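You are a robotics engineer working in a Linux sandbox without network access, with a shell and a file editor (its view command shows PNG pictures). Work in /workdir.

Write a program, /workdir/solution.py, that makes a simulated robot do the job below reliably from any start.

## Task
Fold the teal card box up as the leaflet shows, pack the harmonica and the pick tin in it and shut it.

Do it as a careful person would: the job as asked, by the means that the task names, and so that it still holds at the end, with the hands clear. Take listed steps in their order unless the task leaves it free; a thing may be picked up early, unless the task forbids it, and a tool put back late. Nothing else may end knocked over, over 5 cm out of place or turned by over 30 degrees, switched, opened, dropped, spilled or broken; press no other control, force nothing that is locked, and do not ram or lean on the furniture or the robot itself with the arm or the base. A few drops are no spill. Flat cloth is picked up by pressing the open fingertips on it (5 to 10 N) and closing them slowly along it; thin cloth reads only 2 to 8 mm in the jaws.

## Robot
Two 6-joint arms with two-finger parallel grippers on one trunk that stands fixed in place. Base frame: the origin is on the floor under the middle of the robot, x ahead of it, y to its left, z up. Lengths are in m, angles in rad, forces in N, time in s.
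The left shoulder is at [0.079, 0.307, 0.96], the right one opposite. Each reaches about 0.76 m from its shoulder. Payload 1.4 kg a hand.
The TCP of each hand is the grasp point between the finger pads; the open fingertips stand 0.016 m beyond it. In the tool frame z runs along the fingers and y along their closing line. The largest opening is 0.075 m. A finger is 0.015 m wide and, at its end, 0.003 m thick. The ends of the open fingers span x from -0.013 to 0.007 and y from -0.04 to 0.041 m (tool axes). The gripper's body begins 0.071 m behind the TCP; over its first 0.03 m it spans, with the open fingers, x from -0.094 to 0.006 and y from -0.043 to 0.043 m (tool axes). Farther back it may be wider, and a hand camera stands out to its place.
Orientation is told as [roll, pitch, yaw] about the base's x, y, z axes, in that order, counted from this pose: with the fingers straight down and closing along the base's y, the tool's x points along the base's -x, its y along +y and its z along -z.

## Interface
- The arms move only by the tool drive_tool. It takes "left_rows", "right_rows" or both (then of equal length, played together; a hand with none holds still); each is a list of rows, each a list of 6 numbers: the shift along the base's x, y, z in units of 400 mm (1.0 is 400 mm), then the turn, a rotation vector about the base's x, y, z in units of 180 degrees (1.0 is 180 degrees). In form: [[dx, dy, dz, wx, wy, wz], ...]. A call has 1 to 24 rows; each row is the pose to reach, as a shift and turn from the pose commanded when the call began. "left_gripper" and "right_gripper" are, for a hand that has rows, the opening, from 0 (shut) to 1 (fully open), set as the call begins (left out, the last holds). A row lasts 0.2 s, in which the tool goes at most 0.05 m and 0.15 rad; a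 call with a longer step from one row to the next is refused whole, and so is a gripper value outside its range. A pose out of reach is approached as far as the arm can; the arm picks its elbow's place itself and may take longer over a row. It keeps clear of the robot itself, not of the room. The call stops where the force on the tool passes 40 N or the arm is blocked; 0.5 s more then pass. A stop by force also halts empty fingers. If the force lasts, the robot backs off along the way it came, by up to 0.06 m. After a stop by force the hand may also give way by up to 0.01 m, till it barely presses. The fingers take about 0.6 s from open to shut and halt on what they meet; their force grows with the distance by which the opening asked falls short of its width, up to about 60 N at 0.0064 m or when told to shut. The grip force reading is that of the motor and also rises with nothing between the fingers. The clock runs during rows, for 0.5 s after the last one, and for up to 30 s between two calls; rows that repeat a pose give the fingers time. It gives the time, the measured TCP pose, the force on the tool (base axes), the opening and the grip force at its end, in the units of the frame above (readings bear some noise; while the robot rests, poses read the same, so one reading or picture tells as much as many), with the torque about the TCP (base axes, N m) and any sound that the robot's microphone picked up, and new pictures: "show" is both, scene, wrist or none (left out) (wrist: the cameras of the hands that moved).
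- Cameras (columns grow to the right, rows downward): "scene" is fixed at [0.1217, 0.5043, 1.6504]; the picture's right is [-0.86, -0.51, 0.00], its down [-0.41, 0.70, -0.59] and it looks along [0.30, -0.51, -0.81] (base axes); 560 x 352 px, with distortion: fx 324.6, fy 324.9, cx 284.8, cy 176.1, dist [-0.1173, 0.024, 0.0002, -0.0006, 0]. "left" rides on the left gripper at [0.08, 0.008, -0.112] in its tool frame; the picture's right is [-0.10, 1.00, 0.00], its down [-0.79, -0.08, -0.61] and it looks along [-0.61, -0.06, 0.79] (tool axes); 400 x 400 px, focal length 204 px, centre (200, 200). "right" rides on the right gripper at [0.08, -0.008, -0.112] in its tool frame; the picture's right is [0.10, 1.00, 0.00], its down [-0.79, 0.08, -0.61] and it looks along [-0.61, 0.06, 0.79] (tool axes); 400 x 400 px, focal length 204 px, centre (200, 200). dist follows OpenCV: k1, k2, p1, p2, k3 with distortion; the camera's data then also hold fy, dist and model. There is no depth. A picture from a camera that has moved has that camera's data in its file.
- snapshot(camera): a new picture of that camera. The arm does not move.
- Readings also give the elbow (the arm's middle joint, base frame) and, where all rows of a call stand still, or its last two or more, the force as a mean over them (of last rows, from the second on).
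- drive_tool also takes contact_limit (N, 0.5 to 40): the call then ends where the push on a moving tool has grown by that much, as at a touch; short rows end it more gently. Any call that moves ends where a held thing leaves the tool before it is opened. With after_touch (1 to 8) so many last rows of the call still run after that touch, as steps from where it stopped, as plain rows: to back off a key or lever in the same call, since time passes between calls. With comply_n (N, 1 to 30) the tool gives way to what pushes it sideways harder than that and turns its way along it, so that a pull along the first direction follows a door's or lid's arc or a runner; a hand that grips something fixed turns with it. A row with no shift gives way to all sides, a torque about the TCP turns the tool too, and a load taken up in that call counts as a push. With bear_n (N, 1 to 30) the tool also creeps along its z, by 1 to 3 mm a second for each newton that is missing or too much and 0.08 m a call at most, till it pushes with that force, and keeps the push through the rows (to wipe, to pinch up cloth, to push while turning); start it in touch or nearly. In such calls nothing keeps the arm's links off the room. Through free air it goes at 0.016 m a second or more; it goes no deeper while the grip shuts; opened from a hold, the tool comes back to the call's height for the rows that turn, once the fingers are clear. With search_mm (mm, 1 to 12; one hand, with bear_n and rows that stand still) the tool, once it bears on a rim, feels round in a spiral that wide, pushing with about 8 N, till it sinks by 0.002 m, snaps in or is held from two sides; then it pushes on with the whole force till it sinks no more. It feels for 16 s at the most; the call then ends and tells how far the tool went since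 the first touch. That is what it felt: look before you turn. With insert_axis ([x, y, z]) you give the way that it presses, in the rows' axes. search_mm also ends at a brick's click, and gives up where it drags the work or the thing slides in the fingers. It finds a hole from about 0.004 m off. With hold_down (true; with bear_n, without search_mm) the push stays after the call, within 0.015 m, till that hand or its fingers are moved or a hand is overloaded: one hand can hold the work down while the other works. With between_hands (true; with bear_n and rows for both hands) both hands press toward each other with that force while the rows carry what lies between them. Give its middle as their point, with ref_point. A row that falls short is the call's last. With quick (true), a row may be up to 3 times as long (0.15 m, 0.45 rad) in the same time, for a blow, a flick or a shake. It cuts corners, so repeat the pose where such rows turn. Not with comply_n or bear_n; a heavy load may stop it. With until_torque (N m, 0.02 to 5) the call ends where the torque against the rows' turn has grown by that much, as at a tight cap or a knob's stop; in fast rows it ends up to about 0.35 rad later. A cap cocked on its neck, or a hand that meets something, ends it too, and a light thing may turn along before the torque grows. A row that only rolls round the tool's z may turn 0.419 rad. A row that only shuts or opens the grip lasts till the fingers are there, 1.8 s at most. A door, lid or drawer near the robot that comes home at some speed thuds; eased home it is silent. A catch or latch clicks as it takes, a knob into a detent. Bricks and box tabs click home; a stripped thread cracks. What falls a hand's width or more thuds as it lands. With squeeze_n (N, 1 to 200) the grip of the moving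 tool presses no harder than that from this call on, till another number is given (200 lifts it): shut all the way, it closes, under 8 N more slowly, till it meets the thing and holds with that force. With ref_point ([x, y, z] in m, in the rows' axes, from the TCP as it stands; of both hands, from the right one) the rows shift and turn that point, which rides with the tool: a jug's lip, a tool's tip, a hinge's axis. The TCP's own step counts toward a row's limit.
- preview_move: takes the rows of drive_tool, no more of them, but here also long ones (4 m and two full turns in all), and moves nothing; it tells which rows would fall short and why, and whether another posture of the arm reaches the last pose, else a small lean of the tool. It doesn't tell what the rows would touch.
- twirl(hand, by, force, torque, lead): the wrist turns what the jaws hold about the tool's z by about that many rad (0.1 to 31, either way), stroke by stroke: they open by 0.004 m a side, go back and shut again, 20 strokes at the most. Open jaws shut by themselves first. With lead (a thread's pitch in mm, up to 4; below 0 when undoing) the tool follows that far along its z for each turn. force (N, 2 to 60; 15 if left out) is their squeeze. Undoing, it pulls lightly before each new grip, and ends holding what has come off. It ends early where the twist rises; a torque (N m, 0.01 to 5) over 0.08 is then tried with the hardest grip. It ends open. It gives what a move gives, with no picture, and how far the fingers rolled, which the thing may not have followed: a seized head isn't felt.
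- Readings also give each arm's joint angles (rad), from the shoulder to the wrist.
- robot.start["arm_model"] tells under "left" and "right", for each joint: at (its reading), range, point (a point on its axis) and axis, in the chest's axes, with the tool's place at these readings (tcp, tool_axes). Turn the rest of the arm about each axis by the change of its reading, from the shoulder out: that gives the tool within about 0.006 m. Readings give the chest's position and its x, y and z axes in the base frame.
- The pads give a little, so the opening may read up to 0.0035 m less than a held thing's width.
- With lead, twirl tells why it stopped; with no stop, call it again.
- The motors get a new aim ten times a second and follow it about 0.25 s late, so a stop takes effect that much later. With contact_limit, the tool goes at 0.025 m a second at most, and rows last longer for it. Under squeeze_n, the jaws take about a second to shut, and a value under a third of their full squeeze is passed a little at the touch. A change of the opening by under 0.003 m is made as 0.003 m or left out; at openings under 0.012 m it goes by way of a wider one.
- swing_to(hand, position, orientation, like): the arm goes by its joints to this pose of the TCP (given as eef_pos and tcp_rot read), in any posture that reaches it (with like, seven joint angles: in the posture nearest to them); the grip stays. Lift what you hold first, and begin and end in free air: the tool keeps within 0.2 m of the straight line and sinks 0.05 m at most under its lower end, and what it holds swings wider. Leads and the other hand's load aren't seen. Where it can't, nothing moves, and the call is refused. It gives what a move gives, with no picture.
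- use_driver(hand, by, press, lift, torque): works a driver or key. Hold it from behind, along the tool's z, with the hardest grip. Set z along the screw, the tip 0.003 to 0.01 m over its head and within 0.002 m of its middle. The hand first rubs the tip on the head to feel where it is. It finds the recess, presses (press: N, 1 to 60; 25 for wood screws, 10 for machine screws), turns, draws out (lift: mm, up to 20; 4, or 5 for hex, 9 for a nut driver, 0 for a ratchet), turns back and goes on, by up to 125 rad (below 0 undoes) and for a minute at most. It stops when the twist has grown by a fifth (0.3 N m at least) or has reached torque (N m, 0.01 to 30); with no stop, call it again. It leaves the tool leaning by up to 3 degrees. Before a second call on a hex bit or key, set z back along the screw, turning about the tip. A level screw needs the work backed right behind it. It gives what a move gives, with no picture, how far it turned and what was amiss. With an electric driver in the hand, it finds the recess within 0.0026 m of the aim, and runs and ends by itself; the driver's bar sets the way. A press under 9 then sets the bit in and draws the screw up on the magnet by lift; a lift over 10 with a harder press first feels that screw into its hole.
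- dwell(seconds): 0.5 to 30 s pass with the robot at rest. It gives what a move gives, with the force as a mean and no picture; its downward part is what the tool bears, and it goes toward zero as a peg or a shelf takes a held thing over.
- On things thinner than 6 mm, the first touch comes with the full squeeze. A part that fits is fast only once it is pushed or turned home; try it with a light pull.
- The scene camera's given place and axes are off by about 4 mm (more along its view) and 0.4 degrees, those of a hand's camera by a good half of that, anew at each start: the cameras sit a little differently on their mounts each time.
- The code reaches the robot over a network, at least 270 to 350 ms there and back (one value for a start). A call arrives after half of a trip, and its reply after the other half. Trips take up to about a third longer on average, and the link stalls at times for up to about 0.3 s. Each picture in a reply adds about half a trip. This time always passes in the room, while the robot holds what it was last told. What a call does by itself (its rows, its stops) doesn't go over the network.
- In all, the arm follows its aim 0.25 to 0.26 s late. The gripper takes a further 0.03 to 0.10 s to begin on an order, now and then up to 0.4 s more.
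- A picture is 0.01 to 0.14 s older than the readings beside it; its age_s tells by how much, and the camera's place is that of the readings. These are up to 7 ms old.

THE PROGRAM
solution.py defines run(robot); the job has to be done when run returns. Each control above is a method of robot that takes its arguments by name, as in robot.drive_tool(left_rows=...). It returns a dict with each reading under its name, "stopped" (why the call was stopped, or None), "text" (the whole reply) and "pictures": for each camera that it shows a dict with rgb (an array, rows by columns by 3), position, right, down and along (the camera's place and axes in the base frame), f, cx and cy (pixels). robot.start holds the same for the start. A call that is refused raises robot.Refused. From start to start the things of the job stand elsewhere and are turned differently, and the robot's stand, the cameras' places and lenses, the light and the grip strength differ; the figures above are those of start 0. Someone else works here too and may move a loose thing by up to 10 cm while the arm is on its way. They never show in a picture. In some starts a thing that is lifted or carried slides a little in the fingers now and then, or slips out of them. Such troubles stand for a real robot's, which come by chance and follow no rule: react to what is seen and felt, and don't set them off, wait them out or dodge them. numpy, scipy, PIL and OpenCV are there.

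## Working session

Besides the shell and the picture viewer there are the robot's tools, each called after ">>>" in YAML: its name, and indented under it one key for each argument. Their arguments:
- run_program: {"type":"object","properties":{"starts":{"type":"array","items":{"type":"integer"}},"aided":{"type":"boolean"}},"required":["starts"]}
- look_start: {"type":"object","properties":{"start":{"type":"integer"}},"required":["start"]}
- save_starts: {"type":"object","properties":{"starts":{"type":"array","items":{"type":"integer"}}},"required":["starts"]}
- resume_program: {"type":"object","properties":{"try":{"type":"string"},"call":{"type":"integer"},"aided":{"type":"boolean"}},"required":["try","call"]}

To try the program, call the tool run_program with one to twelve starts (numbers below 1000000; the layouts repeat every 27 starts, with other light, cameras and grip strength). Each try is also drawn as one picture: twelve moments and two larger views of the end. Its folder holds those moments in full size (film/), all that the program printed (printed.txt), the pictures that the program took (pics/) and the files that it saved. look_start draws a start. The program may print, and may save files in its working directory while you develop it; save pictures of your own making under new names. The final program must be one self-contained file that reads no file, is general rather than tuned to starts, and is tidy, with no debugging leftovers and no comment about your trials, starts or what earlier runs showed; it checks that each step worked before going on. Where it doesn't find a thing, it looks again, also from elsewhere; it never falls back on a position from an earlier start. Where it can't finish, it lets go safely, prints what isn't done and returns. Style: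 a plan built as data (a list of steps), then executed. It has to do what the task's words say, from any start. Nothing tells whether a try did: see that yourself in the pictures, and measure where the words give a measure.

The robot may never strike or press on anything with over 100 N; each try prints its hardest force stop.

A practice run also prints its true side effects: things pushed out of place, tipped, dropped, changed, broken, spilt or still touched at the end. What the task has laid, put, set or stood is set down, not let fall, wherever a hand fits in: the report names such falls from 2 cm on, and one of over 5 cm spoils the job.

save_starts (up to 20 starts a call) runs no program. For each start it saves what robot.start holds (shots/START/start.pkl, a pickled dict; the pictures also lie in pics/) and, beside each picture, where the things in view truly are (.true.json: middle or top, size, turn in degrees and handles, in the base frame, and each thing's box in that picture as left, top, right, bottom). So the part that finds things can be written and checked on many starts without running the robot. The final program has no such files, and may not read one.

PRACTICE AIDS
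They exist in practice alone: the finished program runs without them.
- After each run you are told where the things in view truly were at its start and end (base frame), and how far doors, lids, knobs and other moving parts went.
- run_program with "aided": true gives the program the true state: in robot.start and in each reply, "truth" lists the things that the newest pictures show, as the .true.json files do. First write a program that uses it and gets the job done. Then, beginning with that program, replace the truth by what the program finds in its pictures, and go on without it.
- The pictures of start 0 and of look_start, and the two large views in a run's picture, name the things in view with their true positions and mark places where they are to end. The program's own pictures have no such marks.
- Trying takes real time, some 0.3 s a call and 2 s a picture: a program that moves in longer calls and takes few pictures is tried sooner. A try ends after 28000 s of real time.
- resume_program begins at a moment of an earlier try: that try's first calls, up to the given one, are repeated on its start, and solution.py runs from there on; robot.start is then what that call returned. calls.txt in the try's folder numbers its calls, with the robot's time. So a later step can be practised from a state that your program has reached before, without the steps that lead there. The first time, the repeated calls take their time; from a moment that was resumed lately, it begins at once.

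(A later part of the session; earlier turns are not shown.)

```bash
cd /workdir; sed -n 330,620p v/p5_*.py; cat v/p6_*.py
```

```text
BACK = ['back wall', 'lid']


# ---------------------------------------------------------------- the lid

def behind(slope, radius, above=0):
    """Y and Z of a point on, or above, the back wall and lid as they lie open at a slope."""
    c, s = cos_sin(slope)
    return 56.7 + radius * c - above * s, radius * s + above * c


def fold_wing(job, hand):
    """One hand presses the lid on the table while the other sweeps its wing flat."""
    side, other, slope = SIDE[hand], OTHER[hand], job.angle('back wall')
    wing, y = hand + ' lid wing', 168

    def on_lid(angle, above=0, force=0):
        lid_y, lid_z = behind(angle, 85)
        return job.at(side * 5, lid_y, lid_z + 1 + above, tool(other, 27, 55), (0, 0, -force))

    def at(x, y, z, lean, force=NO_FORCE):
        return job.at(side * x, y, z, tool(hand, lean, 78), force)

    def arc(angle, radius, lean, force=0):
        c, s = cos_sin(angle)
        return at(82 + radius * c, y, radius * s + 2, lean, (-side * force * s, 0, force * c))

    job.go(hand, at(170, y, 100, 45), at(150, y, 45, 45), at(106, y, 5, 45), grip=0, step=0.04)
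    job.go(other, on_lid(slope, 80), on_lid(slope, 5), grip=0)
    job.move({other: [on_lid(slope / 2, 0, 2), on_lid(0, 0, 5), on_lid(0, 0, 17)],
              hand: [at(100, y, 6, 45), at(100, y, 8, 45, (-side * 2, 0, 0.5))]}, step=0.02)
    job.go(hand, arc(35, 28, 45, 3.5), arc(65, 26, 42, 4), arc(95, 24, 37, 4.5),
           at(66, y, 23, 35, (-side * 5, 0, -1.5)), step=0.02, hold=1)
    job.steer({hand: unit(job.aim[hand].force)})
    job.go(hand, arc(152, 28, 35, 8), arc(176, 29, 35, 12), step=0.02, hold=2)
    job.go(hand, *[arc(angle, 33, 35) for angle in (165, 140, 110, 80)], at(110, y, 60, 35), at(135, y - 20, 120, 35))
    job.go(other, on_lid(0), on_lid(slope / 2), on_lid(slope, 5), on_lid(slope, 90))


def take_front_wall(job, hand, x, lean):
    rot = tool(hand, lean, 90, 90)
    job.go(hand, job.at(SIDE[hand] * x, -53.2, 95, rot), job.at(SIDE[hand] * x, -53.2, 26, rot), grip=0.45)
    job.grip({hand: 0}, hold=4)


def leave_front_wall(job, hand):
    job.go(hand, job.aim[hand]._replace(force=NO_FORCE))
    job.grip({hand: 0.45})
    job.go(hand, *job.risen(hand, 0.095))


def fold_flap(job):
    """Raises the lid by its flap, and turns the flap down between the fingers."""
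    rot = tool('left', 35, 90, 90)
    slope = job.angle('back wall') + 0.75 * job.angle('lid')

    def hook(angle, force, below=22, beyond=0, opening=0.8):
        y, z = behind(angle, 188)
        return job.at(-30, y + beyond, z - below, rot_x(np.interp(angle, (45, 80), (10, 0))) @ rot,
                      (0, -force, 0), fingertip(opening))

    def bent(angle, fold, depth=16):
        c, s = cos_sin(fold)
        return job.at(-30, *behind(angle, 150 + depth * c, depth * s), rot_x(angle - 90 + fold) @ rot)

    job.go('left', job.at(-150, 60, 170, tool('left', 35, 85, 45)), step=0.045)
    take_front_wall(job, 'right', 50, 44)
    job.go('right', job.aim['right']._replace(force=vec([0, 0, -3])))
    job.go('left', hook(slope, 0, -45, 16), hook(slope, 0, 22, 16), grip=0.8)
    job.go('left', *map(hook, np.linspace(slope + 2, 86, 5), (3.5, 2.5, 1.5, 1, 1)), step=0.02)
    for opening in (0.55, 0.3, 0):
        job.go('left', hook(86, 1, opening=opening), grip=opening)
    is_held = job.width('left') > THICKNESS / 2
    if is_held:
        job.go('left', *[bent(np.interp(fold, (0, 80), (86, 55)), fold) for fold in np.linspace(0, 115, 6)], hold=6)
        job.go('left', bent(48, 90), bent(48, 60))
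        job.grip({'left': 0.3})
        job.go('left', bent(48, 60, 70))
    job.go('left', job.at(-120, 70, 190, tool('left', 25, 85, 70)))
    leave_front_wall(job, 'right')
    return None if is_held else either(BACK, (35, 8))


def move_box(job, place):
    """Takes the box by its front wall and sets it down at a place."""
    job.step_aside('right')
    take_front_wall(job, 'left', 20, 22)
    start, held = job.box[:3].copy(), job.aim['left']
    way = []
    for share, lift in ((0, 0.003), (0.33, 0.003), (0.67, 0.003), (1, 0.003), (1, 0)):
        change = turn([0, 0, wrap(place[2] - start[2], 2 * np.pi) * share])
        centre = on_table(start + (place - start) * share, lift)
        way.append(Pose(centre + change @ (held.point - on_table(start)), change @ held.rot))
    job.go('left', *way, step=0.02, carrying=True)
    job.box[:3] = place
    leave_front_wall(job, 'left')
    job.go('left', *job.risen('left', 0.15))


def shut_lid(job):
    """The left hand brings the lid over and down while the right one tucks its flap in.

    One left finger lies on the lid; the other backs the back wall against the push on the flap.
    """
    x, finger, right_rot = 50, fingertip(-1.08), rot_x(49) @ tool('right', roll=-90)
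    wall, lid, errors = job.angle('back wall'), job.angle('lid'), dict.fromkeys(HANDS, 0)

    def right_at(x, y, z, force=NO_FORCE):
        return job.at(*vec([x, y, z]) - errors['right'], right_rot, force)

    def on_lid(wall, lid, force=0, gap=0, radius=72):
        c, s = cos_sin(wall + lid)
        point = vec(behind(wall, 46.9)) + vec([c, s]) * radius + vec([s, -c]) * (1 + gap)
        lean = np.interp(wall + lid, (40, 60, 120), (44, 50, 50))
        return job.at(*np.r_[x, point] - errors['left'], rot_x(-lean) @ tool('left', 5, 90, 90),
                      (0, -force * s, force * c), finger)

    def astride(lid, push, press, gap=0):
        lean = 90 - lid + np.degrees(np.arcsin((12 * cos_sin(lid)[1] + 0.5) / 78))
        return job.at(*vec([x, 57.5 + gap, 35]) - errors['left'], rot_x(-lean) @ tool('left', 5, 90, 90),
                      (0, -push, -press), fingertip(1))

    def on_flap(lid, fold, force=0, gap=0, radius=29):
        (c, s), (flap_c, flap_s) = cos_sin(lid), cos_sin(lid + fold - 90)
        crease = vec([56.7 - 103.2 * s, 47.3 + 103.2 * c])
        along, outward = -vec([flap_c, flap_s]), vec([-flap_s, flap_c])
        return right_at(x, *crease + along * radius + outward * (2 + gap), (0, *-force * outward))

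    def tuck(lid, fold, radius, push, press):
        flap = on_flap(lid, fold, max(2.5, norm(job.aim['right'].force)), radius=radius)
        job.move({'left': [astride(lid, push, press)], 'right': [flap]}, step=0.015, hold=1)
        job.steer({'right': unit(flap.force)}, most=5, beyond=0.003)

    behind_lid = on_lid(wall, lid, gap=22, radius=120)
    job.move({'left': [behind_lid._replace(point=on_table(behind_lid.point, 0.18))],
              'right': [right_at(86.5, -40, 120)]}, {'left': 1, 'right': 0}, hold=1)
    errors['right'] = job.sight_error('right')
    errors['left'] = errors['right'] * [1, 1, 0]
    job.go('right', right_at(86.5, -14, 60), right_at(86.5, -14, 48), right_at(86.5, -14, 48, (1, 0, -14)))
    job.go('left', behind_lid, on_lid(wall, lid, gap=14))
    job.go('left', *[on_lid(angle, lid, 1.5) for angle in np.linspace(wall + 5, 90, 4)], step=0.02)
    over = [on_lid(90, angle, 4, radius=radius) for angle, radius in ((15, 72), (30, 68), (42, 64)) if angle > lid]
    job.go('left', *over, astride(47, 2, 2, gap=4), astride(48, 5, 2), step=0.012, hold=2)
    _, y, z = job.tip('left', fingertip(1))
    if abs(57.5 - y) > 20 or z > 48:
        raise Hitch('the finger has not come to rest on the back wall')
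    errors['left'][1] = 57.5 - y
    job.go('left', astride(48, 0.5, 1.5))
    job.go('right', right_at(86.5, -14, 48), right_at(88, -26, 58), right_at(100, -85, 85), right_at(x, -85, 120),
           on_flap(48, 59, gap=12))
    lag = job.tip('right') - job.in_box(job.aim['right'].point)
    errors['right'] += lag - np.clip(lag, -3, 3)  # a finger that hangs low would miss the flap
    job.move({'left': [astride(50, 0.5, 1)], 'right': [on_flap(50, 70, 2.5)]}, step=0.015)
    for stage in ((53, 88, 29, 1.5, 1), (57, 108, 29, 2.7, 1), (64, 110, 29, 2.7, 1.5), (75, 106, 22, 2.7, 2.5)):
        tuck(*stage)
    job.move({'left': [astride(78, 0, 3)], 'right': [right_at(x, -75, 66)]}, step=0.015)
    job.move({'left': [astride(88, 0, 4)], 'right': [right_at(70, -70, 76), right_at(84, -36, 72)]}, step=0.015)
    job.move({'left': [astride(88, 0, 0)], 'right': [right_at(84, -36, 48), right_at(84, -36, 48, (0, 0, -13))]},
             step=0.012, hold=2)
    job.go('right', right_at(84, -36, 48), right_at(84, -60, 70), right_at(84, -90, 80))
    job.go('left', *[astride(angle, 0, 0, gap) for angle, gap in ((84, 4), (66, 6), (48, 10))],
           on_lid(70, 40, gap=20), step=0.02)
    job.move({hand: job.risen(hand, 0.17) for hand in HANDS})


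# ---------------------------------------------------------------- the harmonica and the pick tin

Grasp = namedtuple('Grasp', 'rot heading lean opening')


def footprint(name, thing):
    """Points along a thing's middle line; it covers half its width around them."""
    kind = KINDS[name]
    return thing.xy + np.outer(np.linspace(-0.5, 0.5, 5) * (kind.length - kind.width), cos_sin(thing.heading))


def clearance(job, name, thing):
    """How far a thing lies from the blank's whole course and from where the hands will work."""
    places = [job.box[:3]]
    for _ in range(5):
        places += [next_place(places[-1], share) for share in (0.25, 0.5, 0.75, 1)]
    points = footprint(name, thing)
    course = np.concatenate([(EDGE[::4] @ turn([0, 0, place[2]]).T)[:, :2] + place[:2] for place in places])
    return min(norm(course - points[:, None]).min(), abs(points[:, 1]).min() - 0.19) - KINDS[name].width / 2


def obstacles(job, name):
    """Points over which a finger cannot come down: the box's raised panels and the other thing."""
    card = placed(panel_frames(job.box), EDGE, EDGE_OWNER)
    ring = vec(cos_sin(np.arange(0, 360, 20))).T
    others = [point + ring * KINDS[other].width / 2
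              for other, thing in job.things.items() if other != name for point in footprint(other, thing)]
    return np.concatenate([card[card[:, 2] > TABLE + 0.008, :2], *others])


def grasp_for(job, name, thing):
    """The best way to take a thing across its width: upright, and with room for the fingers."""
    kind, options, around = KINDS[name], [], obstacles(job, name)
    toward = to_shoulder(kind.hand, thing.xy)
    is_round = kind.length == kind.width
    for heading in heading_of(toward) + np.arange(-75, 76, 15) if is_round else thing.heading + vec([0, 180]):
        fingers = thing.xy + np.outer((1, -1), cos_sin(heading + 90)) * (kind.width / 2 + 0.008)
        room = min(norm(around - fingers[:, None]).min(), 0.025)
        for lean in range(0, 50, 5):
            rot = leaning(toward, lean) @ level_tool(heading)
            joints, miss = job.arm[kind.hand].solve(Pose(on_table(thing.xy, 0.004), rot))
            cost = miss * 2e4 + lean + 100 * abs(rot[2, 1]) + 3 * abs(joints[5]) - 2000 * room
            options.append((cost, Grasp(rot, heading, lean, min(kind.width + 0.008 + 0.8 * room, MAX_OPENING))))
            if miss < 1e-4:
                break
    return min(options, key=lambda option: option[0])[1]


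def take(job, name):
    """Grasps a thing, looking at it once more from close by."""
    kind = KINDS[name]
    hand = kind.hand
    job.step_aside(OTHER[hand])
    for _ in range(4):
        thing = job.things[name]
        grasp = grasp_for(job, name, thing)
        job.go(hand, *[Pose(on_table(thing.xy, z), grasp.rot) for z in (0.13, 0.075)], grip=1, step=0.045)
        job.find(name, near=thing)
        seen = job.things[name]
        if norm(seen.xy - thing.xy) < 0.02 and abs(wrap(seen.heading - thing.heading, 180)) < 15:
            break
    thing = job.things[name]
    grasp = grasp_for(job, name, thing)
    lowest = 0.004 + abs(grasp.rot[2, 1]) * grasp.opening / 2
    job.go(hand, *[Pose(on_table(thing.xy, z), grasp.rot) for z in (0.06, 0.04, 0.025, 0.012, lowest)],
           grip=grasp.opening / MAX_OPENING, step=0.02)
    if job.true_pose(hand).point[2] > TABLE + lowest + 0.009:
        raise Hitch('the fingers did not get down beside the ' + name)
    job.grip({hand: 0}, hold=4)
    job.handled.add(name)
    if not kind.least_width < job.width(hand) < kind.width + 0.004:
        raise Hitch('the fingers missed the ' + name)
    return grasp


def carry(job, name, goal, lift):
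    """Takes a thing over to a place and sets it down there, or else puts it back."""
    kind = KINDS[name]
    hand, grasp, thing = kind.hand, take(job, name), job.things[name]
    held, width, along = job.true_pose(hand), job.width(hand), vec([*cos_sin(grasp.heading), 0])
    foot = on_table(held.point + along * (along @ (on_table(thing.xy) - held.point)))
    spot, level = TIP + (foot - held.point) @ held.rot, turn(along * np.arcsin(held.rot[2, 1])) @ grasp.rot
    easy = heading_of(to_shoulder(hand, (thing.xy + goal.xy) / 2))
    swivel = wrap(goal.heading - easy) - wrap(grasp.heading - easy)

    def on_way(share, height, force=0):
        return Pose(on_table(foot[:2] + (goal.xy - foot[:2]) * share, height), rot_z(swivel * share) @ level,
                    vec([0, 0, -force]), spot)

    def set_down(start, end):
        job.go(hand, *[on_way(share, lift) for share in (start, 0.5, end)], carrying=True)
        if job.width(hand) < kind.least_width:
            raise Hitch(f'the {name} slipped out')
        job.go(hand, on_way(end, 0.009), on_way(end, 0, 1.5), step=0.012, carrying=True)
        return job.true_pose(hand, spot).point[2] < TABLE + 0.012

    job.things[name] = goal if set_down(0, 1) or not set_down(1, 0) else thing
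    job.grip({hand: (width + 0.009) / MAX_OPENING})
    job.go(hand, *job.risen(hand, 0.09))
    job.find(name, near=job.things[name])


def set_aside(job, name):
    """Lays a thing beside the work place, out of the blank's way."""
    y, thing = -SIDE[KINDS[name].hand], job.whereabouts(name)
    spots = [Thing(vec([x, y * far]), 180) for x in (0.4, 0.44) for far in (0.25, 0.28, 0.31, 0.34)]
    spot = max(spots, key=lambda s: min(clearance(job, name, s), 0.05) - 0.05 * norm(s.xy - thing.xy))
    carry(job, name, spot, 0.015)


def pack(job, name):
    if grasp_for(job, name, job.whereabouts(name)).lean > 15:
        set_aside(job, name)
    x, y, heading = KINDS[name].in_box
    carry(job, name, Thing(on_blank(job.box, vec([x, y, 0]) / 1000)[:2], heading + np.degrees(job.box[2])), 0.064)


def is_packed(job, name):
    if name not in job.things:
        return False
    x, y, _ = vec([job.in_box(on_table(point)) for point in footprint(name, job.things[name])]).T
    half = KINDS[name].width * 500
    return abs(x).max() + half < 80 and y.min() - half > -44 and y.max() + half < 56


# ---------------------------------------------------------------- the plan

# outcomes: the angles that a try may leave, the one intended first; place: where the box has to lie for it
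Step = namedtuple('Step', 'name act is_done outcomes place tries', defaults=((), None, 5))


def folded(panels, least, most=180):
    return lambda job: all(least <= job.angle(panel) <= most for panel in panels)


def is_clear(job, name):
    return name in job.things and clearance(job, name, job.things[name]) > 0.015


def is_creased(job):
    return job.angle('front wall') > 40 and job.angle('wall top') + job.angle('inner wall') > 30


def is_locked(job):
    return is_standing(job.box) and job.clicks > 0


PLAN = [
    Step('find the blank', find_blank, lambda job: job.box is not None, None),
    Step('feel the blank', feel_blank, lambda job: len(job.touches) == len(HANDS)),
    *[Step(f'find the {name}', partial(Job.find, name=name), lambda job, name=name: name in job.things, None)
      for name in KINDS],
    *[Step(f'clear the {name} away', partial(set_aside, name=name), partial(is_clear, name=name)) for name in KINDS],
    Step('lay the blank in place', slide_blank, partial(lies_at, place=WORK_PLACE), tries=12),
    *[Step(f'fold the {hand} side up', partial(fold_side, hand=hand), folded([hand + ' side'], 81),
           either([hand + ' side', *ears_of(hand)], (85, -10, -10), (55, 0, 0)), WORK_PLACE) for hand in HANDS],
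    Step('fold the ears in', fold_ears, folded(EARS, SHUT_EAR),
         [dict.fromkeys(ears_of(hand), 85) for hand in HANDS], WORK_PLACE, 7),
    Step('start the front wall', start_front_wall, folded(['front wall'], 15), either(FRONT, (24, 1, 1)), WORK_PLACE),
    Step('fold the wall top over', crease_wall_top, is_creased, CREASED, WORK_PLACE),
    Step('lock the inner wall', lock_front_wall, is_locked,
         [LOCKED, *CREASED, *either(FRONT, (52, 52, 58))], WORK_PLACE),
    Step('fold the back wall up', start_back_wall, folded(['back wall'], 18), either(BACK, (23, 5))),
    *[Step(f'fold the {hand} wing', partial(fold_wing, hand=hand), folded([hand + ' lid wing'], 88),
           either([hand + ' lid wing'], 94, 60), LID_PLACE) for hand in HANDS],
    Step('fold the lid flap', fold_flap, folded(['lid flap'], 45),
         either(BACK + ['lid flap'], (35, 8, 58), (35, 8, 20), (45, 25, 58)), LID_PLACE),
    *[Step(f'pack the {name}', partial(pack, name=name), partial(is_packed, name=name), tries=6) for name in KINDS],
    Step('turn the box', partial(move_box, place=SHUT_PLACE), partial(lies_at, place=SHUT_PLACE)),
    Step('shut the lid', shut_lid, folded(BACK, 82, 100),
         either(BACK + ['lid flap'], (89, 92, 88), (47, 45, 62), (85, 75, 95), (45, 25, 58))),
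]


def attempt(job, step, act):
    """Does one thing for a step, lets go if it goes wrong, and looks at what has come of it."""
    outcomes = step.outcomes
    try:
        outcomes = act(job) or outcomes
    except (Hitch, job.robot.Refused) as trouble:
        print(f'{step.name}: {trouble}')
        job.let_go()
    if outcomes is not None:
        job.look(outcomes)


def carry_out(job, step):
    """Tries a step until its check holds; tells whether it does."""
    for _ in range(step.tries):
        if step.is_done(job):
            return True
        if step.place is not None and not lies_at(job, step.place, 0.025, 10):
            attempt(job, step._replace(outcomes=()), partial(shift_box, place=step.place))
        attempt(job, step, step.act)
    return step.is_done(job)


def run(robot):
    job, left_to_do = Job(robot), list(PLAN)
    try:
        while left_to_do and carry_out(job, left_to_do[0]):
            del left_to_do[0]
    except (Hitch, robot.Refused) as trouble:
        print(f'{left_to_do[0].name}: {trouble}')
    if left_to_do:
        job.let_go()
        print('Not done:', '; '.join(step.name for step in left_to_do))
    else:
        print('The box is folded, packed and shut.')
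```

```bash
cd /workdir; ls runs | tail -20; cat v/L; grep -n "== \[" runs/107_start187/log.txt | tail -5; echo; cat runs/108*/log.txt | cut -c1-220 | head -80
```

```text
103_start152
103_start154
103_start155
103_start157
104_start142
104_start150
104_start151
105_start150
106_start150
107_start163
107_start169
107_start175
107_start177
107_start179
107_start184
107_start185
107_start187
107_start188
107_start204
108_start187
#!/bin/bash
# L run [grep-pattern] : log of a run
for d in /workdir/runs/$1*; do echo "##### $d"; grep -E "${2:-.}" $d/log.txt | cut -c1-${3:-190}; done
316:== [298] shut the lid (real 1322s)
369:== [332] shut the lid (real 1463s)
399:== [354] shut the lid (real 1525s)
430:== [376] shut the lid (real 1593s)
467:== [400] shut the lid (real 1677s)

resume /workdir/runs/107_start187/state_298.pkl
== [298] shut the lid (real 0s)
#299 626s l 50,202,180 aim 50,203,180 f 0,0,0 w75.0 | r 88,-45,116 aim 86,-40,120 f 0,0,0 w0.0 | 
   SIGHT -1,5,3
#301 629s r 95,-25,44 aim 87,-19,45 f 1,-0,-14 w0.0 | 
#302 631s l 51,156,64 aim 51,156,61 f 0,0,0 w75.0 | 
#303 634s l 48,50,118 aim 51,51,119 f -0,-1,-0 w75.0 | 
#304 637s l 48,53,40 aim 51,53,35 f 0,-5,-2 w75.0 | 
#305 638s l 49,55,38 aim 51,53,35 f 0,-0,-2 w75.0 | 
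#306 641s r 52,-62,111 aim 51,-56,118 f 0,0,0 w0.0 | 
#307 642s l 50,52,38 aim 51,53,35 f 0,-0,-1 w75.0 | r 51,-55,91 aim 51,-50,102 f -0,1,-2 w0.0 | 
#308 644s l 51,48,40 aim 51,53,35 f -0,-1,-1 w75.0 | r 52,-52,83 aim 51,-47,89 f -0,2,-2 w0.0 | 
  !! {'hands': '17@2/3'}
#309 645s l 50,49,42 aim 51,53,35 f -0,-3,-1 w75.0 | r 53,-49,71 aim 51,-41,77 f -0,2,-1 w0.0 | 
  !! {'hands': '12@0/2'}
#310 647s r 53,-48,69 aim 51,-41,77 f -0,5,-1 w0.0 | 
  !! {'hands': '12@0/2'}
#311 648s r 53,-48,69 aim 51,-41,77 f -0,5,-1 w0.0 | 
  !! {'hands': '12@0/2'}
#312 649s r 53,-48,69 aim 51,-41,77 f -0,5,-1 w0.0 | 
  !! {'hands': '12@0/2'}
#313 650s r 53,-48,69 aim 51,-41,77 f -0,5,-1 w0.0 | 
  !! {'hands': '8@2/3'}
#314 652s l 51,47,48 aim 51,53,35 f -0,-3,-2 w75.0 | r 53,-47,59 aim 51,-43,65 f -0,5,-1 w0.0 | 
  !! {'hands': '8@0/2'}
#315 653s r 53,-47,59 aim 51,-43,65 f -0,5,-1 w0.0 | 
  !! {'hands': '8@0/2'}
#316 654s r 53,-47,59 aim 51,-43,65 f -0,5,-1 w0.0 | 
  !! {'hands': '8@0/2'}
#317 656s r 53,-47,59 aim 51,-43,65 f -0,5,-1 w0.0 | 
  !! {'hands': '8@0/2'}
#318 657s r 53,-47,59 aim 51,-43,65 f -0,5,-1 w0.0 | 
  !! {'hands': '6@2/3'}
#319 658s l 51,46,51 aim 51,53,35 f -0,-3,-2 w74.7 | r 53,-52,43 aim 51,-46,53 f 0,5,0 w0.0 | 
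  !! {'hands': '6@0/2'}
#320 659s r 53,-52,43 aim 51,-46,53 f 0,5,0 w0.0 | 
  !! {'hands': '6@0/2'}
#321 661s r 53,-52,43 aim 51,-46,53 f -0,5,0 w0.0 | 
  !! {'hands': '6@0/2'}
#322 662s r 53,-52,43 aim 51,-46,53 f -0,5,0 w0.0 | 
  !! {'hands': '6@0/2'}
#323 663s r 53,-52,43 aim 51,-46,53 f -0,5,0 w0.0 | 
  !! {'hands': '18@0/4'}
#324 665s l 52,44,44 aim 51,53,35 f 0,0,-3 w75.0 | r 51,-84,54 aim 51,-77,67 f 0,0,0 w0.0 | 
  !! {'hands': '16@4/5'}
#325 667s l 60,55,41 aim 51,53,35 f 0,0,-4 w75.0 | r 84,-54,61 aim 85,-38,73 f 0,0,0 w0.0 | 
  !! {'hands': '16@0/9'}
#326 669s l 59,55,41 aim 51,53,35 f 0,0,0 w75.0 | r 88,-52,46 aim 85,-38,49 f 0,0,-13 w0.0 | 
#327 671s r 85,-96,71 aim 85,-92,81 f 0,0,0 w0.0 | 
#328 674s l 52,62,116 aim 51,63,119 f 0,0,0 w75.0 | 
#329 676s l 51,90,166 aim 51,89,170 f 0,0,0 w75.0 | r 86,-97,160 aim 85,-92,170 f 0,0,0 w0.0 | 
#330 680s l 61,90,178 aim 60,90,180 f 0,0,0 w0.0 | r 1,-95,174 aim 0,-90,180 f 0,0,0 w0.0 | 
   TRUE (385,-31,9.0) ls=89 rfe=90 lfe=90 rbe=86 fw=89 wt=85 iw=94 bw=52 l=50 lf=-6 rlw=93 llw=93  
   err (11.6,2.0,-0.2) rlw+4 llw+3 [3.4s] share 0.94
== [332] shut the lid (real 92s)
#333 688s l 50,82,177 aim 50,83,180 f 0,0,0 w75.0 | r 85,-46,116 aim 87,-40,120 f 0,0,0 w0.0 | 
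   SIGHT -3,3,1
#335 690s r 98,-24,44 aim 90,-17,47 f 1,0,-14 w0.0 | 
#336 692s l 54,81,113 aim 53,82,111 f 0,0,0 w75.0 | 
#337 694s l 52,6,90 aim 53,1,96 f 0,-1,-1 w75.0 | 
#338 696s l 50,54,31 aim 53,55,35 f 0,-5,-2 w75.0 | 
#339 698s l 50,58,30 aim 53,54,35 f -0,-0,-2 w75.0 | 
#340 701s r 54,-59,112 aim 53,-55,120 f 0,0,0 w0.0 | 
#341 702s l 50,56,31 aim 53,54,35 f -0,-0,-1 w75.0 | r 52,-55,94 aim 53,-50,105 f -0,1,-2 w0.0 | 
#342 704s l 52,51,34 aim 53,54,35 f -0,-2,-1 w75.0 | r 52,-50,83 aim 53,-47,92 f -0,2,-2 w0.0 | 
#343 705s r 53,-49,85 aim 53,-47,92 f 0,1,-1 w0.0 | 
#344 706s r 53,-51,84 aim 53,-47,92 f 0,-0,0 w0.0 | 
  !! {'hands': '16@2/3'}
#345 707s l 53,45,39 aim 53,54,35 f -0,-3,-1 w75.0 | r 52,-40,77 aim 53,-41,80 f 0,2,-1 w0.0 | 
  !! {'hands': '12@0/2'}
#346 709s l 54,43,43 aim 53,54,35 f -0,-3,-2 w75.0 | r 52,-40,67 aim 53,-43,68 f 0,2,-0 w0.0 | 
  !! {'hands': '12@2/3'}
#347 710s l 53,41,42 aim 53,54,35 f -0,-3,-2 w75.0 | r 52,-45,56 aim 53,-46,56 f 0,2,0 w0.0 | 
#348 712s l 54,48,36 aim 53,54,35 f 0,0,-3 w75.0 | r 52,-81,60 aim 53,-77,70 f 0,0,0 w0.0 | 
  !! {'hands': '15@4/5'}
#349 713s l 59,54,40 aim 53,54,35 f 0,0,-4 w75.0 | r 86,-57,62 aim 87,-38,76 f 0,0,0 w0.0 | 
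  !! {'hands': '16@0/9'}
#350 716s l 59,56,40 aim 53,54,35 f 0,0,0 w75.0 | r 90,-56,46 aim 87,-38,52 f 0,0,-13 w0.0 | 
#351 718s r 86,-97,69 aim 87,-92,84 f 0,0,0 w0.0 | 
#352 721s l 54,62,117 aim 53,64,119 f 0,0,0 w75.0 | 
```

```bash
cd /workdir; awk '/shut the lid/{f=1} f' runs/107_start185/log.txt | cut -c1-220 | head -60; cat v/t8.py
```

```text
== [284] shut the lid (real 1234s)
#285 604s l 49,204,181 aim 50,203,180 f 0,0,0 w74.9 | r 87,-40,123 aim 86,-40,120 f 0,0,0 w0.0 | 
   SIGHT 1,4,-0
#287 607s r 88,-22,45 aim 86,-18,48 f 1,0,-14 w0.0 | 
#288 609s l 51,157,62 aim 49,157,60 f 0,0,0 w74.9 | 
#289 612s l 48,52,116 aim 49,52,119 f -0,-1,-0 w74.9 | 
#290 615s l 45,54,40 aim 49,54,35 f 0,-5,-2 w74.9 | 
#291 616s l 46,55,39 aim 49,54,35 f -0,-0,-2 w74.9 | 
#292 619s r 47,-55,118 aim 49,-55,121 f 0,0,0 w0.0 | 
#293 621s l 47,54,37 aim 49,54,35 f -0,-0,-1 w74.9 | r 48,-53,97 aim 49,-52,101 f 0,1,-2 w0.0 | 
#294 622s l 47,54,37 aim 49,54,35 f 0,-2,-1 w74.9 | r 48,-51,87 aim 49,-49,88 f 0,2,-2 w0.0 | 
  !! {'hands': '21@2/3'}
#295 624s l 48,53,38 aim 49,54,35 f 0,-3,-1 w74.9 | r 48,-45,77 aim 49,-43,76 f -0,2,-1 w0.0 | 
  !! {'hands': '18@0/2'}
#296 625s r 48,-43,78 aim 49,-43,76 f 0,3,-1 w0.0 | 
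  !! {'hands': '14@0/2'}
#297 626s l 48,52,38 aim 49,54,35 f 0,-3,-2 w74.9 | r 48,-44,68 aim 49,-45,64 f -0,4,-0 w0.0 | 
  !! {'hands': '6@2/3'}
#298 628s l 47,52,38 aim 49,54,35 f 0,-3,-2 w74.9 | r 48,-47,53 aim 49,-48,52 f 0,4,0 w0.0 | 
  !! {'hands': '13@0/4'}
#299 629s l 48,53,36 aim 49,54,35 f 0,0,-3 w74.9 | r 47,-79,62 aim 49,-79,66 f 0,0,0 w0.0 | 
  !! {'hands': '14@4/5'}
#300 631s l 47,55,32 aim 49,54,35 f 0,0,-4 w74.9 | r 83,-41,75 aim 83,-40,72 f 0,0,0 w0.0 | 
  !! {'hands': '15@0/9'}
#301 634s l 48,53,35 aim 49,54,35 f 0,0,0 w74.9 | r 84,-44,45 aim 83,-40,48 f 0,0,-13 w0.0 | 
#302 636s r 81,-93,75 aim 83,-94,80 f 0,0,0 w0.0 | 
#303 639s l 48,64,115 aim 49,64,119 f 0,0,0 w74.9 | 
#304 640s l 48,91,167 aim 49,90,170 f 0,0,0 w74.9 | r 82,-93,164 aim 83,-94,170 f 0,0,0 w0.0 | 
#305 644s l 58,90,178 aim 59,91,180 f 0,0,0 w0.0 | r 2,-89,179 aim 1,-90,180 f 0,0,0 w0.0 | 
   TRUE (386,-29,-2.0) rs=89 ls=89 lfe=90 rbe=89 lbe=89 fw=89 wt=87 iw=92 bw=87 l=94 lf=86 rlw=93 llw=93  
   err (-1.8,3.7,1.0) rbe-4 lbe-6 lf+3 [1.9s] share 0.91
ALL DONE
PRINT ALL DONE
real 1361s
import pickle,numpy as np,cv2,sys,glob
R=[r for r in pickle.load(open(glob.glob(f'/workdir/runs/{sys.argv[1]}*/rec.pkl')[0],'rb')) if r['kind']=='view' and str(r['n']) in sys.argv[2:]]
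ims=[]
for r in R:
    im=cv2.resize(np.array(r['picture']['rgb']).astype('uint8'),(400,400)); cv2.putText(im,f"{r['n']}{r['name'][0]}",(2,14),0,.55,(255,255,0)); ims.append(im)
while len(ims)%3: ims.append(ims[0]*0)
cv2.imwrite('/workdir/v/m.png',np.vstack([np.hstack(ims[i:i+3]) for i in range(0,len(ims),3)])[:,:,::-1])
```

```bash
cd /workdir; sed -n 1,20p runs/107_start187/log.txt | cut -c1-200; sed -n 255,345p runs/107_start187/log.txt | cut -c1-200; grep -n "stopped\|stop" runs/107_start187/log.txt | cut -c1-220
```

```text
resume None
== [0] find the blank (real 0s)
#1 1s swing l 407,199,970 
#2 3s swing r 409,-199,971 
#3 4s drive l 410,200,971 drive r 410,-200,971 
#7 10s swing r 321,-342,930 
#8 11s swing l 412,70,846 
#10 13s swing l 450,100,828 
#12 15s swing l 450,100,813 
#14 17s swing l 409,110,855 
#16 18s swing l 411,119,817 
#18 21s swing l 400,60,823 
#20 23s swing l 319,342,927 
#21 24s swing r 406,33,847 
#23 26s swing r 450,0,826 
#25 28s swing r 450,-1,812 
#27 30s swing r 409,-10,854 
#29 32s swing r 409,-19,816 
#31 34s swing r 401,39,822 
#33 36s swing r 322,-341,929 
== [241] fold the lid flap (real 1012s)
#242 510s l -150,60,169 aim -150,60,170 f 0,0,0 w0.0 | 
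#243 513s r 52,-48,26 aim 50,-53,26 f 0,0,0 w33.9 | 
#244 515s r 53,-49,24 aim 50,-53,26 f 0,0,0 w8.7 | 
#245 516s r 54,-49,24 aim 50,-53,26 f 0,0,-3 w8.7 | 
#246 519s l -29,250,55 aim -30,248,47 f 0,0,0 w60.3 | 
#247 523s l -26,76,168 aim -30,70,166 f 0,-1,0 w60.3 | 
#248 524s l -28,68,168 aim -30,70,166 f 0,-1,0 w41.4 | 
#249 526s l -28,67,168 aim -30,70,166 f 0,-1,0 w22.5 | 
#250 527s l -28,66,168 aim -30,70,166 f 0,-1,0 w2.1 | 
#251 532s l -28,128,129 aim -30,127,126 f 0,0,0 w2.1 | 
#252 535s l -28,154,130 aim -30,152,127 f 0,0,0 w2.1 | 
#253 536s l -28,153,131 aim -30,152,127 f 0,0,0 w22.2 | 
#254 538s l -29,136,175 aim -30,135,178 f 0,0,0 w22.2 | 
#255 540s l -118,70,190 aim -120,70,190 f 0,0,0 w22.2 | 
#256 540s r 52,-50,25 aim 50,-53,26 f 0,0,0 w8.7 | 
#257 542s r 53,-52,24 aim 50,-53,26 f 0,0,0 w33.6 | 
#258 544s r 55,-54,87 aim 50,-53,95 f 0,0,0 w33.6 | 
#259 546s l -90,62,180 aim -90,62,180 f 0,0,0 w0.0 | r 93,2,175 aim 90,3,180 f 0,0,0 w0.0 | 
   TRUE (347,-5,-91.0) rs=89 ls=89 rfe=90 rbe=85 lbe=84 fw=89 wt=87 iw=92 lf=59 rlw=94 llw=94  
   err (10.7,1.0,0.1) [2.1s] share 0.98
== [261] pack the harmonica (real 1148s)
#262 552s r 341,-31,174 aim 337,-33,180 f 0,0,0 w0.0 | 
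#263 555s l -382,187,79 aim -386,186,75 f 0,0,0 w75.0 | 
   SPOT #264 harmonica 0.59 at 548,382 147 true 540,378,760 -34.0 tilt 0
#265 558s l -386,186,11 aim -389,184,6 f 0,0,0 w54.9 | 
#266 560s l -386,184,7 aim -389,184,6 f 0,0,0 w26.4 | 
#267 564s l -22,12,64 aim -23,13,64 f 0,0,0 w26.4 | 
#268 566s l -21,12,6 aim -23,13,0 f 0,0,-2 w26.4 | 
#269 568s l -21,13,5 aim -23,13,0 f 0,0,-2 w35.4 | 
#270 570s l -22,13,87 aim -22,14,90 f 0,0,0 w35.4 | 
   SPOT #271 harmonica 0.71 at 370,15 113 true 357,20,763 -66.0 tilt 0
#272 574s l -89,61,178 aim -91,61,180 f 0,0,0 w0.0 | r 97,4,174 aim 90,4,180 f 0,0,0 w0.0 | 
   TRUE (347,-5,-91.0) rs=89 ls=89 rfe=90 rbe=85 lbe=84 wt=87 iw=92 bw=37 lf=59 rlw=94 llw=94  
   err (10.8,2.4,0.3) [0.6s] share 0.98
== [274] pack the pick tin (real 1208s)
#275 578s l -340,-40,180 aim -342,-42,180 f 0,0,0 w0.0 | 
#276 582s r 281,85,72 aim 277,83,75 f 0,0,0 w75.0 | 
   SPOT #277 pick tin 1.04 at 438,-282 0 true 424,-280,759 -67.0 tilt 0
#278 584s r 282,87,2 aim 278,84,4 f 0,0,0 w75.0 | 
#279 586s r 282,86,0 aim 278,84,4 f 0,0,0 w48.6 | 
#280 590s r 50,-4,59 aim 45,-6,64 f 0,0,0 w48.6 | 
#281 592s r 50,-3,3 aim 45,-6,0 f 0,0,-2 w48.6 | 
#282 594s r 49,-2,0 aim 45,-6,0 f 0,0,-2 w57.6 | 
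#283 596s r 50,-3,82 aim 44,-5,90 f 0,0,0 w57.6 | 
   SPOT #284 pick tin 1.10 at 357,-53 0 true 342,-55,762 -16.0 tilt 0
#285 600s l -92,62,182 aim -91,61,180 f 0,0,0 w0.0 | r 95,5,173 aim 90,3,180 f 0,0,0 w0.0 | 
   TRUE (347,-5,-91.0) rs=89 ls=89 rfe=90 rbe=85 lbe=84 fw=89 wt=87 iw=92 lf=59 rlw=94 llw=94  
   err (10.7,0.4,0.1) [0.6s] share 0.97
== [287] turn the box (real 1268s)
#288 604s r 339,-31,174 aim 336,-32,180 f 0,0,0 w0.0 | 
#289 607s l -18,-53,29 aim -20,-53,26 f 0,0,0 w33.9 | 
#290 609s l -19,-53,29 aim -20,-53,26 f 0,0,0 w8.7 | 
#291 613s l 67,6,31 aim 69,8,26 f 0,0,0 w8.7 | 
#292 614s l -23,-52,30 aim -20,-53,26 f 0,0,0 w8.7 | 
#293 616s l -22,-54,30 aim -20,-53,26 f 0,0,0 w33.9 | 
#294 617s l -21,-53,91 aim -20,-53,95 f 0,0,0 w33.9 | 
#295 619s l -21,-53,145 aim -20,-53,150 f 0,0,0 w33.9 | 
#296 622s l 59,88,182 aim 60,90,180 f 0,0,0 w0.0 | r -0,-97,174 aim 0,-90,180 f 0,0,0 w0.0 | 
   TRUE (372,-18,-1.0) rs=89 rfe=90 lfe=90 rbe=85 fw=89 wt=85 iw=94 bw=37 lf=59 rlw=94 llw=94  
   err (12.7,2.2,0.8) lf+4 [0.6s] share 0.84
== [298] shut the lid (real 1322s)
#299 627s l 50,203,180 aim 50,203,180 f 0,0,0 w75.0 | r 87,-45,116 aim 86,-40,120 f 0,0,0 w0.0 | 
   SIGHT -1,4,3
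#301 630s r 96,-25,44 aim 88,-18,45 f 1,-0,-14 w0.0 | 
#302 632s l 52,156,64 aim 51,156,61 f 0,0,0 w75.0 | 
#303 634s l 50,50,119 aim 51,51,119 f -0,-1,-0 w75.0 | 
#304 638s l 48,52,40 aim 51,53,35 f 0,-5,-2 w75.0 | 
#305 639s l 49,54,38 aim 51,52,35 f 0,-0,-2 w75.0 | 
#306 642s r 52,-62,109 aim 51,-56,118 f 0,0,0 w0.0 | 
#307 644s l 51,50,40 aim 51,52,35 f 0,-0,-1 w75.0 | r 52,-59,87 aim 51,-53,97 f -0,1,-2 w0.0 | 
#308 645s l 52,47,40 aim 51,52,35 f -0,-1,-1 w75.0 | r 53,-53,78 aim 51,-50,85 f -0,2,-2 w0.0 | 
  !! {'hands': '19@2/3'}
#309 646s l 52,46,42 aim 51,52,35 f -0,-3,-1 w75.0 | r 53,-51,68 aim 51,-44,73 f -0,2,-1 w0.0 | 
  !! {'hands': '15@0/2'}
#310 648s r 53,-49,66 aim 51,-44,73 f -0,5,-1 w0.0 | 
  !! {'hands': '14@0/2'}
#311 649s r 52,-48,64 aim 51,-44,73 f -0,5,-1 w0.0 | 
  !! {'hands': '14@0/2'}
#312 650s r 52,-48,64 aim 51,-44,73 f -0,5,-1 w0.0 | 
  !! {'hands': '14@0/2'}
#313 652s r 52,-48,64 aim 51,-44,73 f -0,5,-1 w0.0 | 
  !! {'hands': '10@2/3'}
#314 653s l 51,48,46 aim 51,52,35 f -0,-3,-2 w75.0 | r 53,-48,54 aim 51,-45,61 f -0,5,-1 w0.0 | 
  !! {'hands': '10@0/2'}
#315 654s r 53,-48,54 aim 51,-45,61 f -0,5,-1 w0.0 | 
  !! {'hands': '10@0/2'}
#316 655s r 53,-48,54 aim 51,-45,61 f 0,5,-1 w0.0 | 
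  !! {'hands': '10@0/2'}
#317 657s r 53,-48,54 aim 51,-45,61 f -0,5,-1 w0.0 | 
  !! {'hands': '10@0/2'}
145:#139 264s l -71,82,19 aim -70,22,22 f 0,0,0 w6.0 |  stopped in row 8 (right hand): the force on the tool passed its limit at 40 N (the readings are from after the stop); the commanded pose is now the measured one
```

```bash
cd /workdir; sed -n 20,62p runs/107_start187/log.txt | cut -c1-200; v/mk "resume='auto',tries=1,spy=['shut'],cams=['scene','left','right']"
```

```text
#33 36s swing r 322,-341,929 
calibrated 16 of 16 (513,124,306.1)  [38.2s]
   left [-1.  -0.2  0.3 -2.1 -1.4 -0. ] [ 1.  -0.7 -2.2]
   right [ 0.7 -0.1 -0.1 -3.3  1.6  0.7] [ 0.6  0.8 -0.3]
   err [ 9.7 -0.1  0.1]
== [34] feel the blank (real 96s)
#35 54s l -22,-60,29 aim -22,-62,25 f 0,0,0 w0.0 | r 70,-126,29 aim 67,-127,25 f 0,0,0 w0.0 | 
#36 56s l -23,-61,1 aim -22,-62,0 f 0,0,-12 w0.0 | r 71,-128,1 aim 67,-127,0 f 0,0,-12 w0.0 | 
#37 58s l -23,-62,77 aim -22,-62,80 f 0,0,0 w0.0 | r 68,-127,77 aim 67,-127,80 f 0,0,0 w0.0 | 
adjusted (514,124,306.1)  touch z [np.float64(-0.9), np.float64(-0.9)] errs [1.6 2.1 0.6 1.4 1.4 0.9 1.6 0.8 1.  1.9 0.7 2.1 1.  1.3 2.8 0.9] [31.5s]
   left [-1.   0.2  0.1 -2.2 -1.4 -0. ] [ 0.8 -0.7 -3.7]
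   right [ 0.6  0.3 -0.4 -3.3  1.5  0.6] [ 0.5  0.8 -1.5]
#38 70s l -56,35,175 aim -55,36,180 f 0,0,0 w0.0 | r 57,-118,176 aim 55,-119,180 f 0,0,0 w0.0 | 
   TRUE (503,124,306.0)   
   err (10.5,1.5,0.2) [1.1s] share 1.00
== [40] find the harmonica (real 162s)
#41 74s r 261,-428,179 aim 261,-431,180 f 0,0,0 w0.0 | 
#42 75s l -55,34,176 aim -54,35,180 f 0,0,0 w0.0 | 
#43 76s swing l 411,239,950 
   SPOT #44 harmonica 0.57 at 550,379 146 true 540,378,760 -34.0 tilt 0
== [44] find the pick tin (real 176s)
#45 81s l -285,-28,180 aim -287,-29,180 f 0,0,0 w0.0 | 
#46 82s r 261,-428,179 aim 261,-431,180 f 0,0,0 w0.0 | 
#47 83s swing r 408,-241,950 
   SPOT #48 pick tin 0.30 at 628,-361 0 true 543,-181,759 -54.0 tilt 0
#49 85s swing r 491,-219,954 
   SPOT #50 pick tin 1.01 at 554,-182 0 true 543,-181,759 -54.0 tilt 0
== [50] clear the pick tin away (real 188s)
#51 87s l -285,-29,179 aim -287,-29,180 f 0,0,0 w0.0 | 
  !! {'right reach': '2@10/11 [0.15 1.09 0.72 1.34 1.54 1.23]'}
#52 92s r 270,-149,78 aim 272,-149,75 f 0,0,0 w75.0 | 
   SPOT #53 pick tin 1.05 at 559,-180 0 true 543,-181,759 -54.0 tilt 0
  !! {'right reach': '2@3/15 [0.18 1.1  0.72 1.26 1.57 0.73]'}
#54 97s r 276,-144,8 aim 273,-145,4 f 0,0,0 w75.0 | 
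#55 99s r 275,-144,7 aim 273,-145,4 f 0,0,0 w48.6 | 
#56 101s r 284,-299,12 aim 284,-299,15 f 0,0,0 w48.6 | 
#57 102s r 282,-300,-1 aim 284,-299,0 f 0,0,-2 w48.6 | 
#58 104s r 283,-301,-0 aim 284,-299,0 f 0,0,-2 w57.6 | 
#59 106s r 283,-299,87 aim 284,-298,90 f 0,0,0 w57.6 | 
   SPOT #60 pick tin 1.02 at 438,-281 0 true 424,-280,759 -67.0 tilt 0
#61 110s l -57,37,181 aim -54,35,180 f 0,0,0 w0.0 | r 57,-121,182 aim 56,-120,180 f 0,0,0 w0.0 | 
   TRUE (503,124,306.0)   
   err (10.6,0.7,0.1) [0.4s] share 1.00
```

>>> resume_program:
  try: "107_start187"
  call: 298
  aided: true

```text
start 187: the program ran to its end; ended at 741 s after 143 calls; force stops 0; side effects: none; picture: runs/109_start187/film.png
truly, at the start (base frame, m): teal card box middle [0.503, 0.124, 0.751], turned -54.0 degrees; harmonica middle [0.54, 0.378, 0.76], turned -34.0 degrees; teal card box inside top [0.504, 0.125, 0.753], turned -54.0 degrees; pick tin middle [0.543, -0.181, 0.759], turned -54.0 degrees; teal card box left front ear middle [0.371, 0.165, 0.751], turned to -0.0 degrees (shut 90.0, open 0.0); teal card box left side middle [0.438, 0.213, 0.751], turned to -0.0 degrees (shut 90.0, open 0.0); teal card box inner wall middle [0.394, 0.046, 0.751], turned to -0.0 degrees (shut 90.0, open 0.0); teal card box wall top middle [0.416, 0.061, 0.751], turned to -0.0 degrees (shut 90.0, open 0.0); teal card box front wall middle [0.438, 0.077, 0.751], turned to -0.0 degrees (shut 90.0, open 0.0); teal card box left back ear middle [0.503, 0.26, 0.751], turned to 0.0 degrees (shut 90.0, open 0.0); teal card box right front ear middle [0.5, -0.014, 0.751], turned to -0.0 degrees (shut 90.0, open 0.0); teal card box back wall middle [0.568, 0.171, 0.751], turned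 to -0.0 degrees (shut 90.0, open 0.0); green plug middle [0.612, -0.424, 0.757], turned 90.0 degrees; green plug middle [0.612, -0.466, 0.757], turned 90.0 degrees; red plug middle [0.612, -0.383, 0.757], turned 90.0 degrees; teal card box right side middle [0.567, 0.035, 0.751], turned to -0.0 degrees (shut 90.0, open 0.0)
truly, at the end (base frame, m): teal card box middle [0.384, -0.029, 0.751], turned 9.0 degrees; harmonica middle [0.358, -0.022, 0.763], turned 34.0 degrees; teal card box inside top [0.384, -0.027, 0.753], turned 9.0 degrees; pick tin middle [0.436, -0.026, 0.762], turned 84.0 degrees; teal card box lid flap middle [0.375, 0.03, 0.908], turned to -6.1 degrees (shut 90.0, open 0.0); teal card box right lid wing middle [0.455, 0.041, 0.837], turned to 92.9 degrees (shut 90.0, open 0.0); teal card box lid middle [0.372, 0.044, 0.839], turned to 51.6 degrees (shut 90.0, open 0.0); teal card box wall top middle [0.393, -0.081, 0.799], turned to 85.3 degrees (shut 90.0, open 0.0); teal card box front wall middle [0.394, -0.085, 0.775], turned to 89.4 degrees (shut 90.0, open 0.0); teal card box right back ear middle [0.435, 0.035, 0.775], turned to 86.3 degrees (shut 90.0, open 0.0); teal card box left lid wing middle [0.295, 0.014, 0.837], turned to 92.9 degrees (shut 90.0, open 0.0); teal card box back wall middle [0.373, 0.042, 0.77], turned to 51.6 degrees (shut 90.0, open 0.0); teal card box left side middle [0.299, -0.043, 0.775], turned to 89.0 degrees (shut 90.0, open 0.0); teal card box right side middle [0.47, -0.015, 0.775], turned to 89.0 degrees (shut 90.0, open 0.0); teal card box left back ear middle [0.316, 0.016, 0.775], turned to 86.3 degrees (shut 90.0, open 0.0); red plug middle [0.612, -0.341, 0.757], turned 90.0 degrees
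truly, parts that move: teal card box left front ear turns from 90 (shut) to 0 (open) degrees: -0 at the start, -0 to -0 on the way, -0 at the end; teal card box left side turns from 90 (shut) to 0 (open) degrees: -0 at the start, -0 to 89.1 on the way, 89 at the end; teal card box inner wall turns from 90 (shut) to 0 (open) degrees: -0 at the start, -0 to 93.8 on the way, 93.8 at the end; teal card box wall top turns from 90 (shut) to 0 (open) degrees: -0 at the start, -0 to 85.4 on the way, 85.3 at the end; teal card box front wall turns from 90 (shut) to 0 (open) degrees: -0 at the start, -0 to 90.2 on the way, 89.4 at the end; teal card box left back ear turns from 90 (shut) to 0 (open) degrees: 0 at the start, 0 to 90.1 on the way, 86.3 at the end; teal card box right front ear turns from 90 (shut) to 0 (open) degrees: -0 at the start, -0 to -0 on the way, -0 at the end; teal card box back wall turns from 90 (shut) to 0 (open) degrees: -0 at the start, -0 to 90.5 on the way, 51.6 at the end
FAILED shut the lid
```

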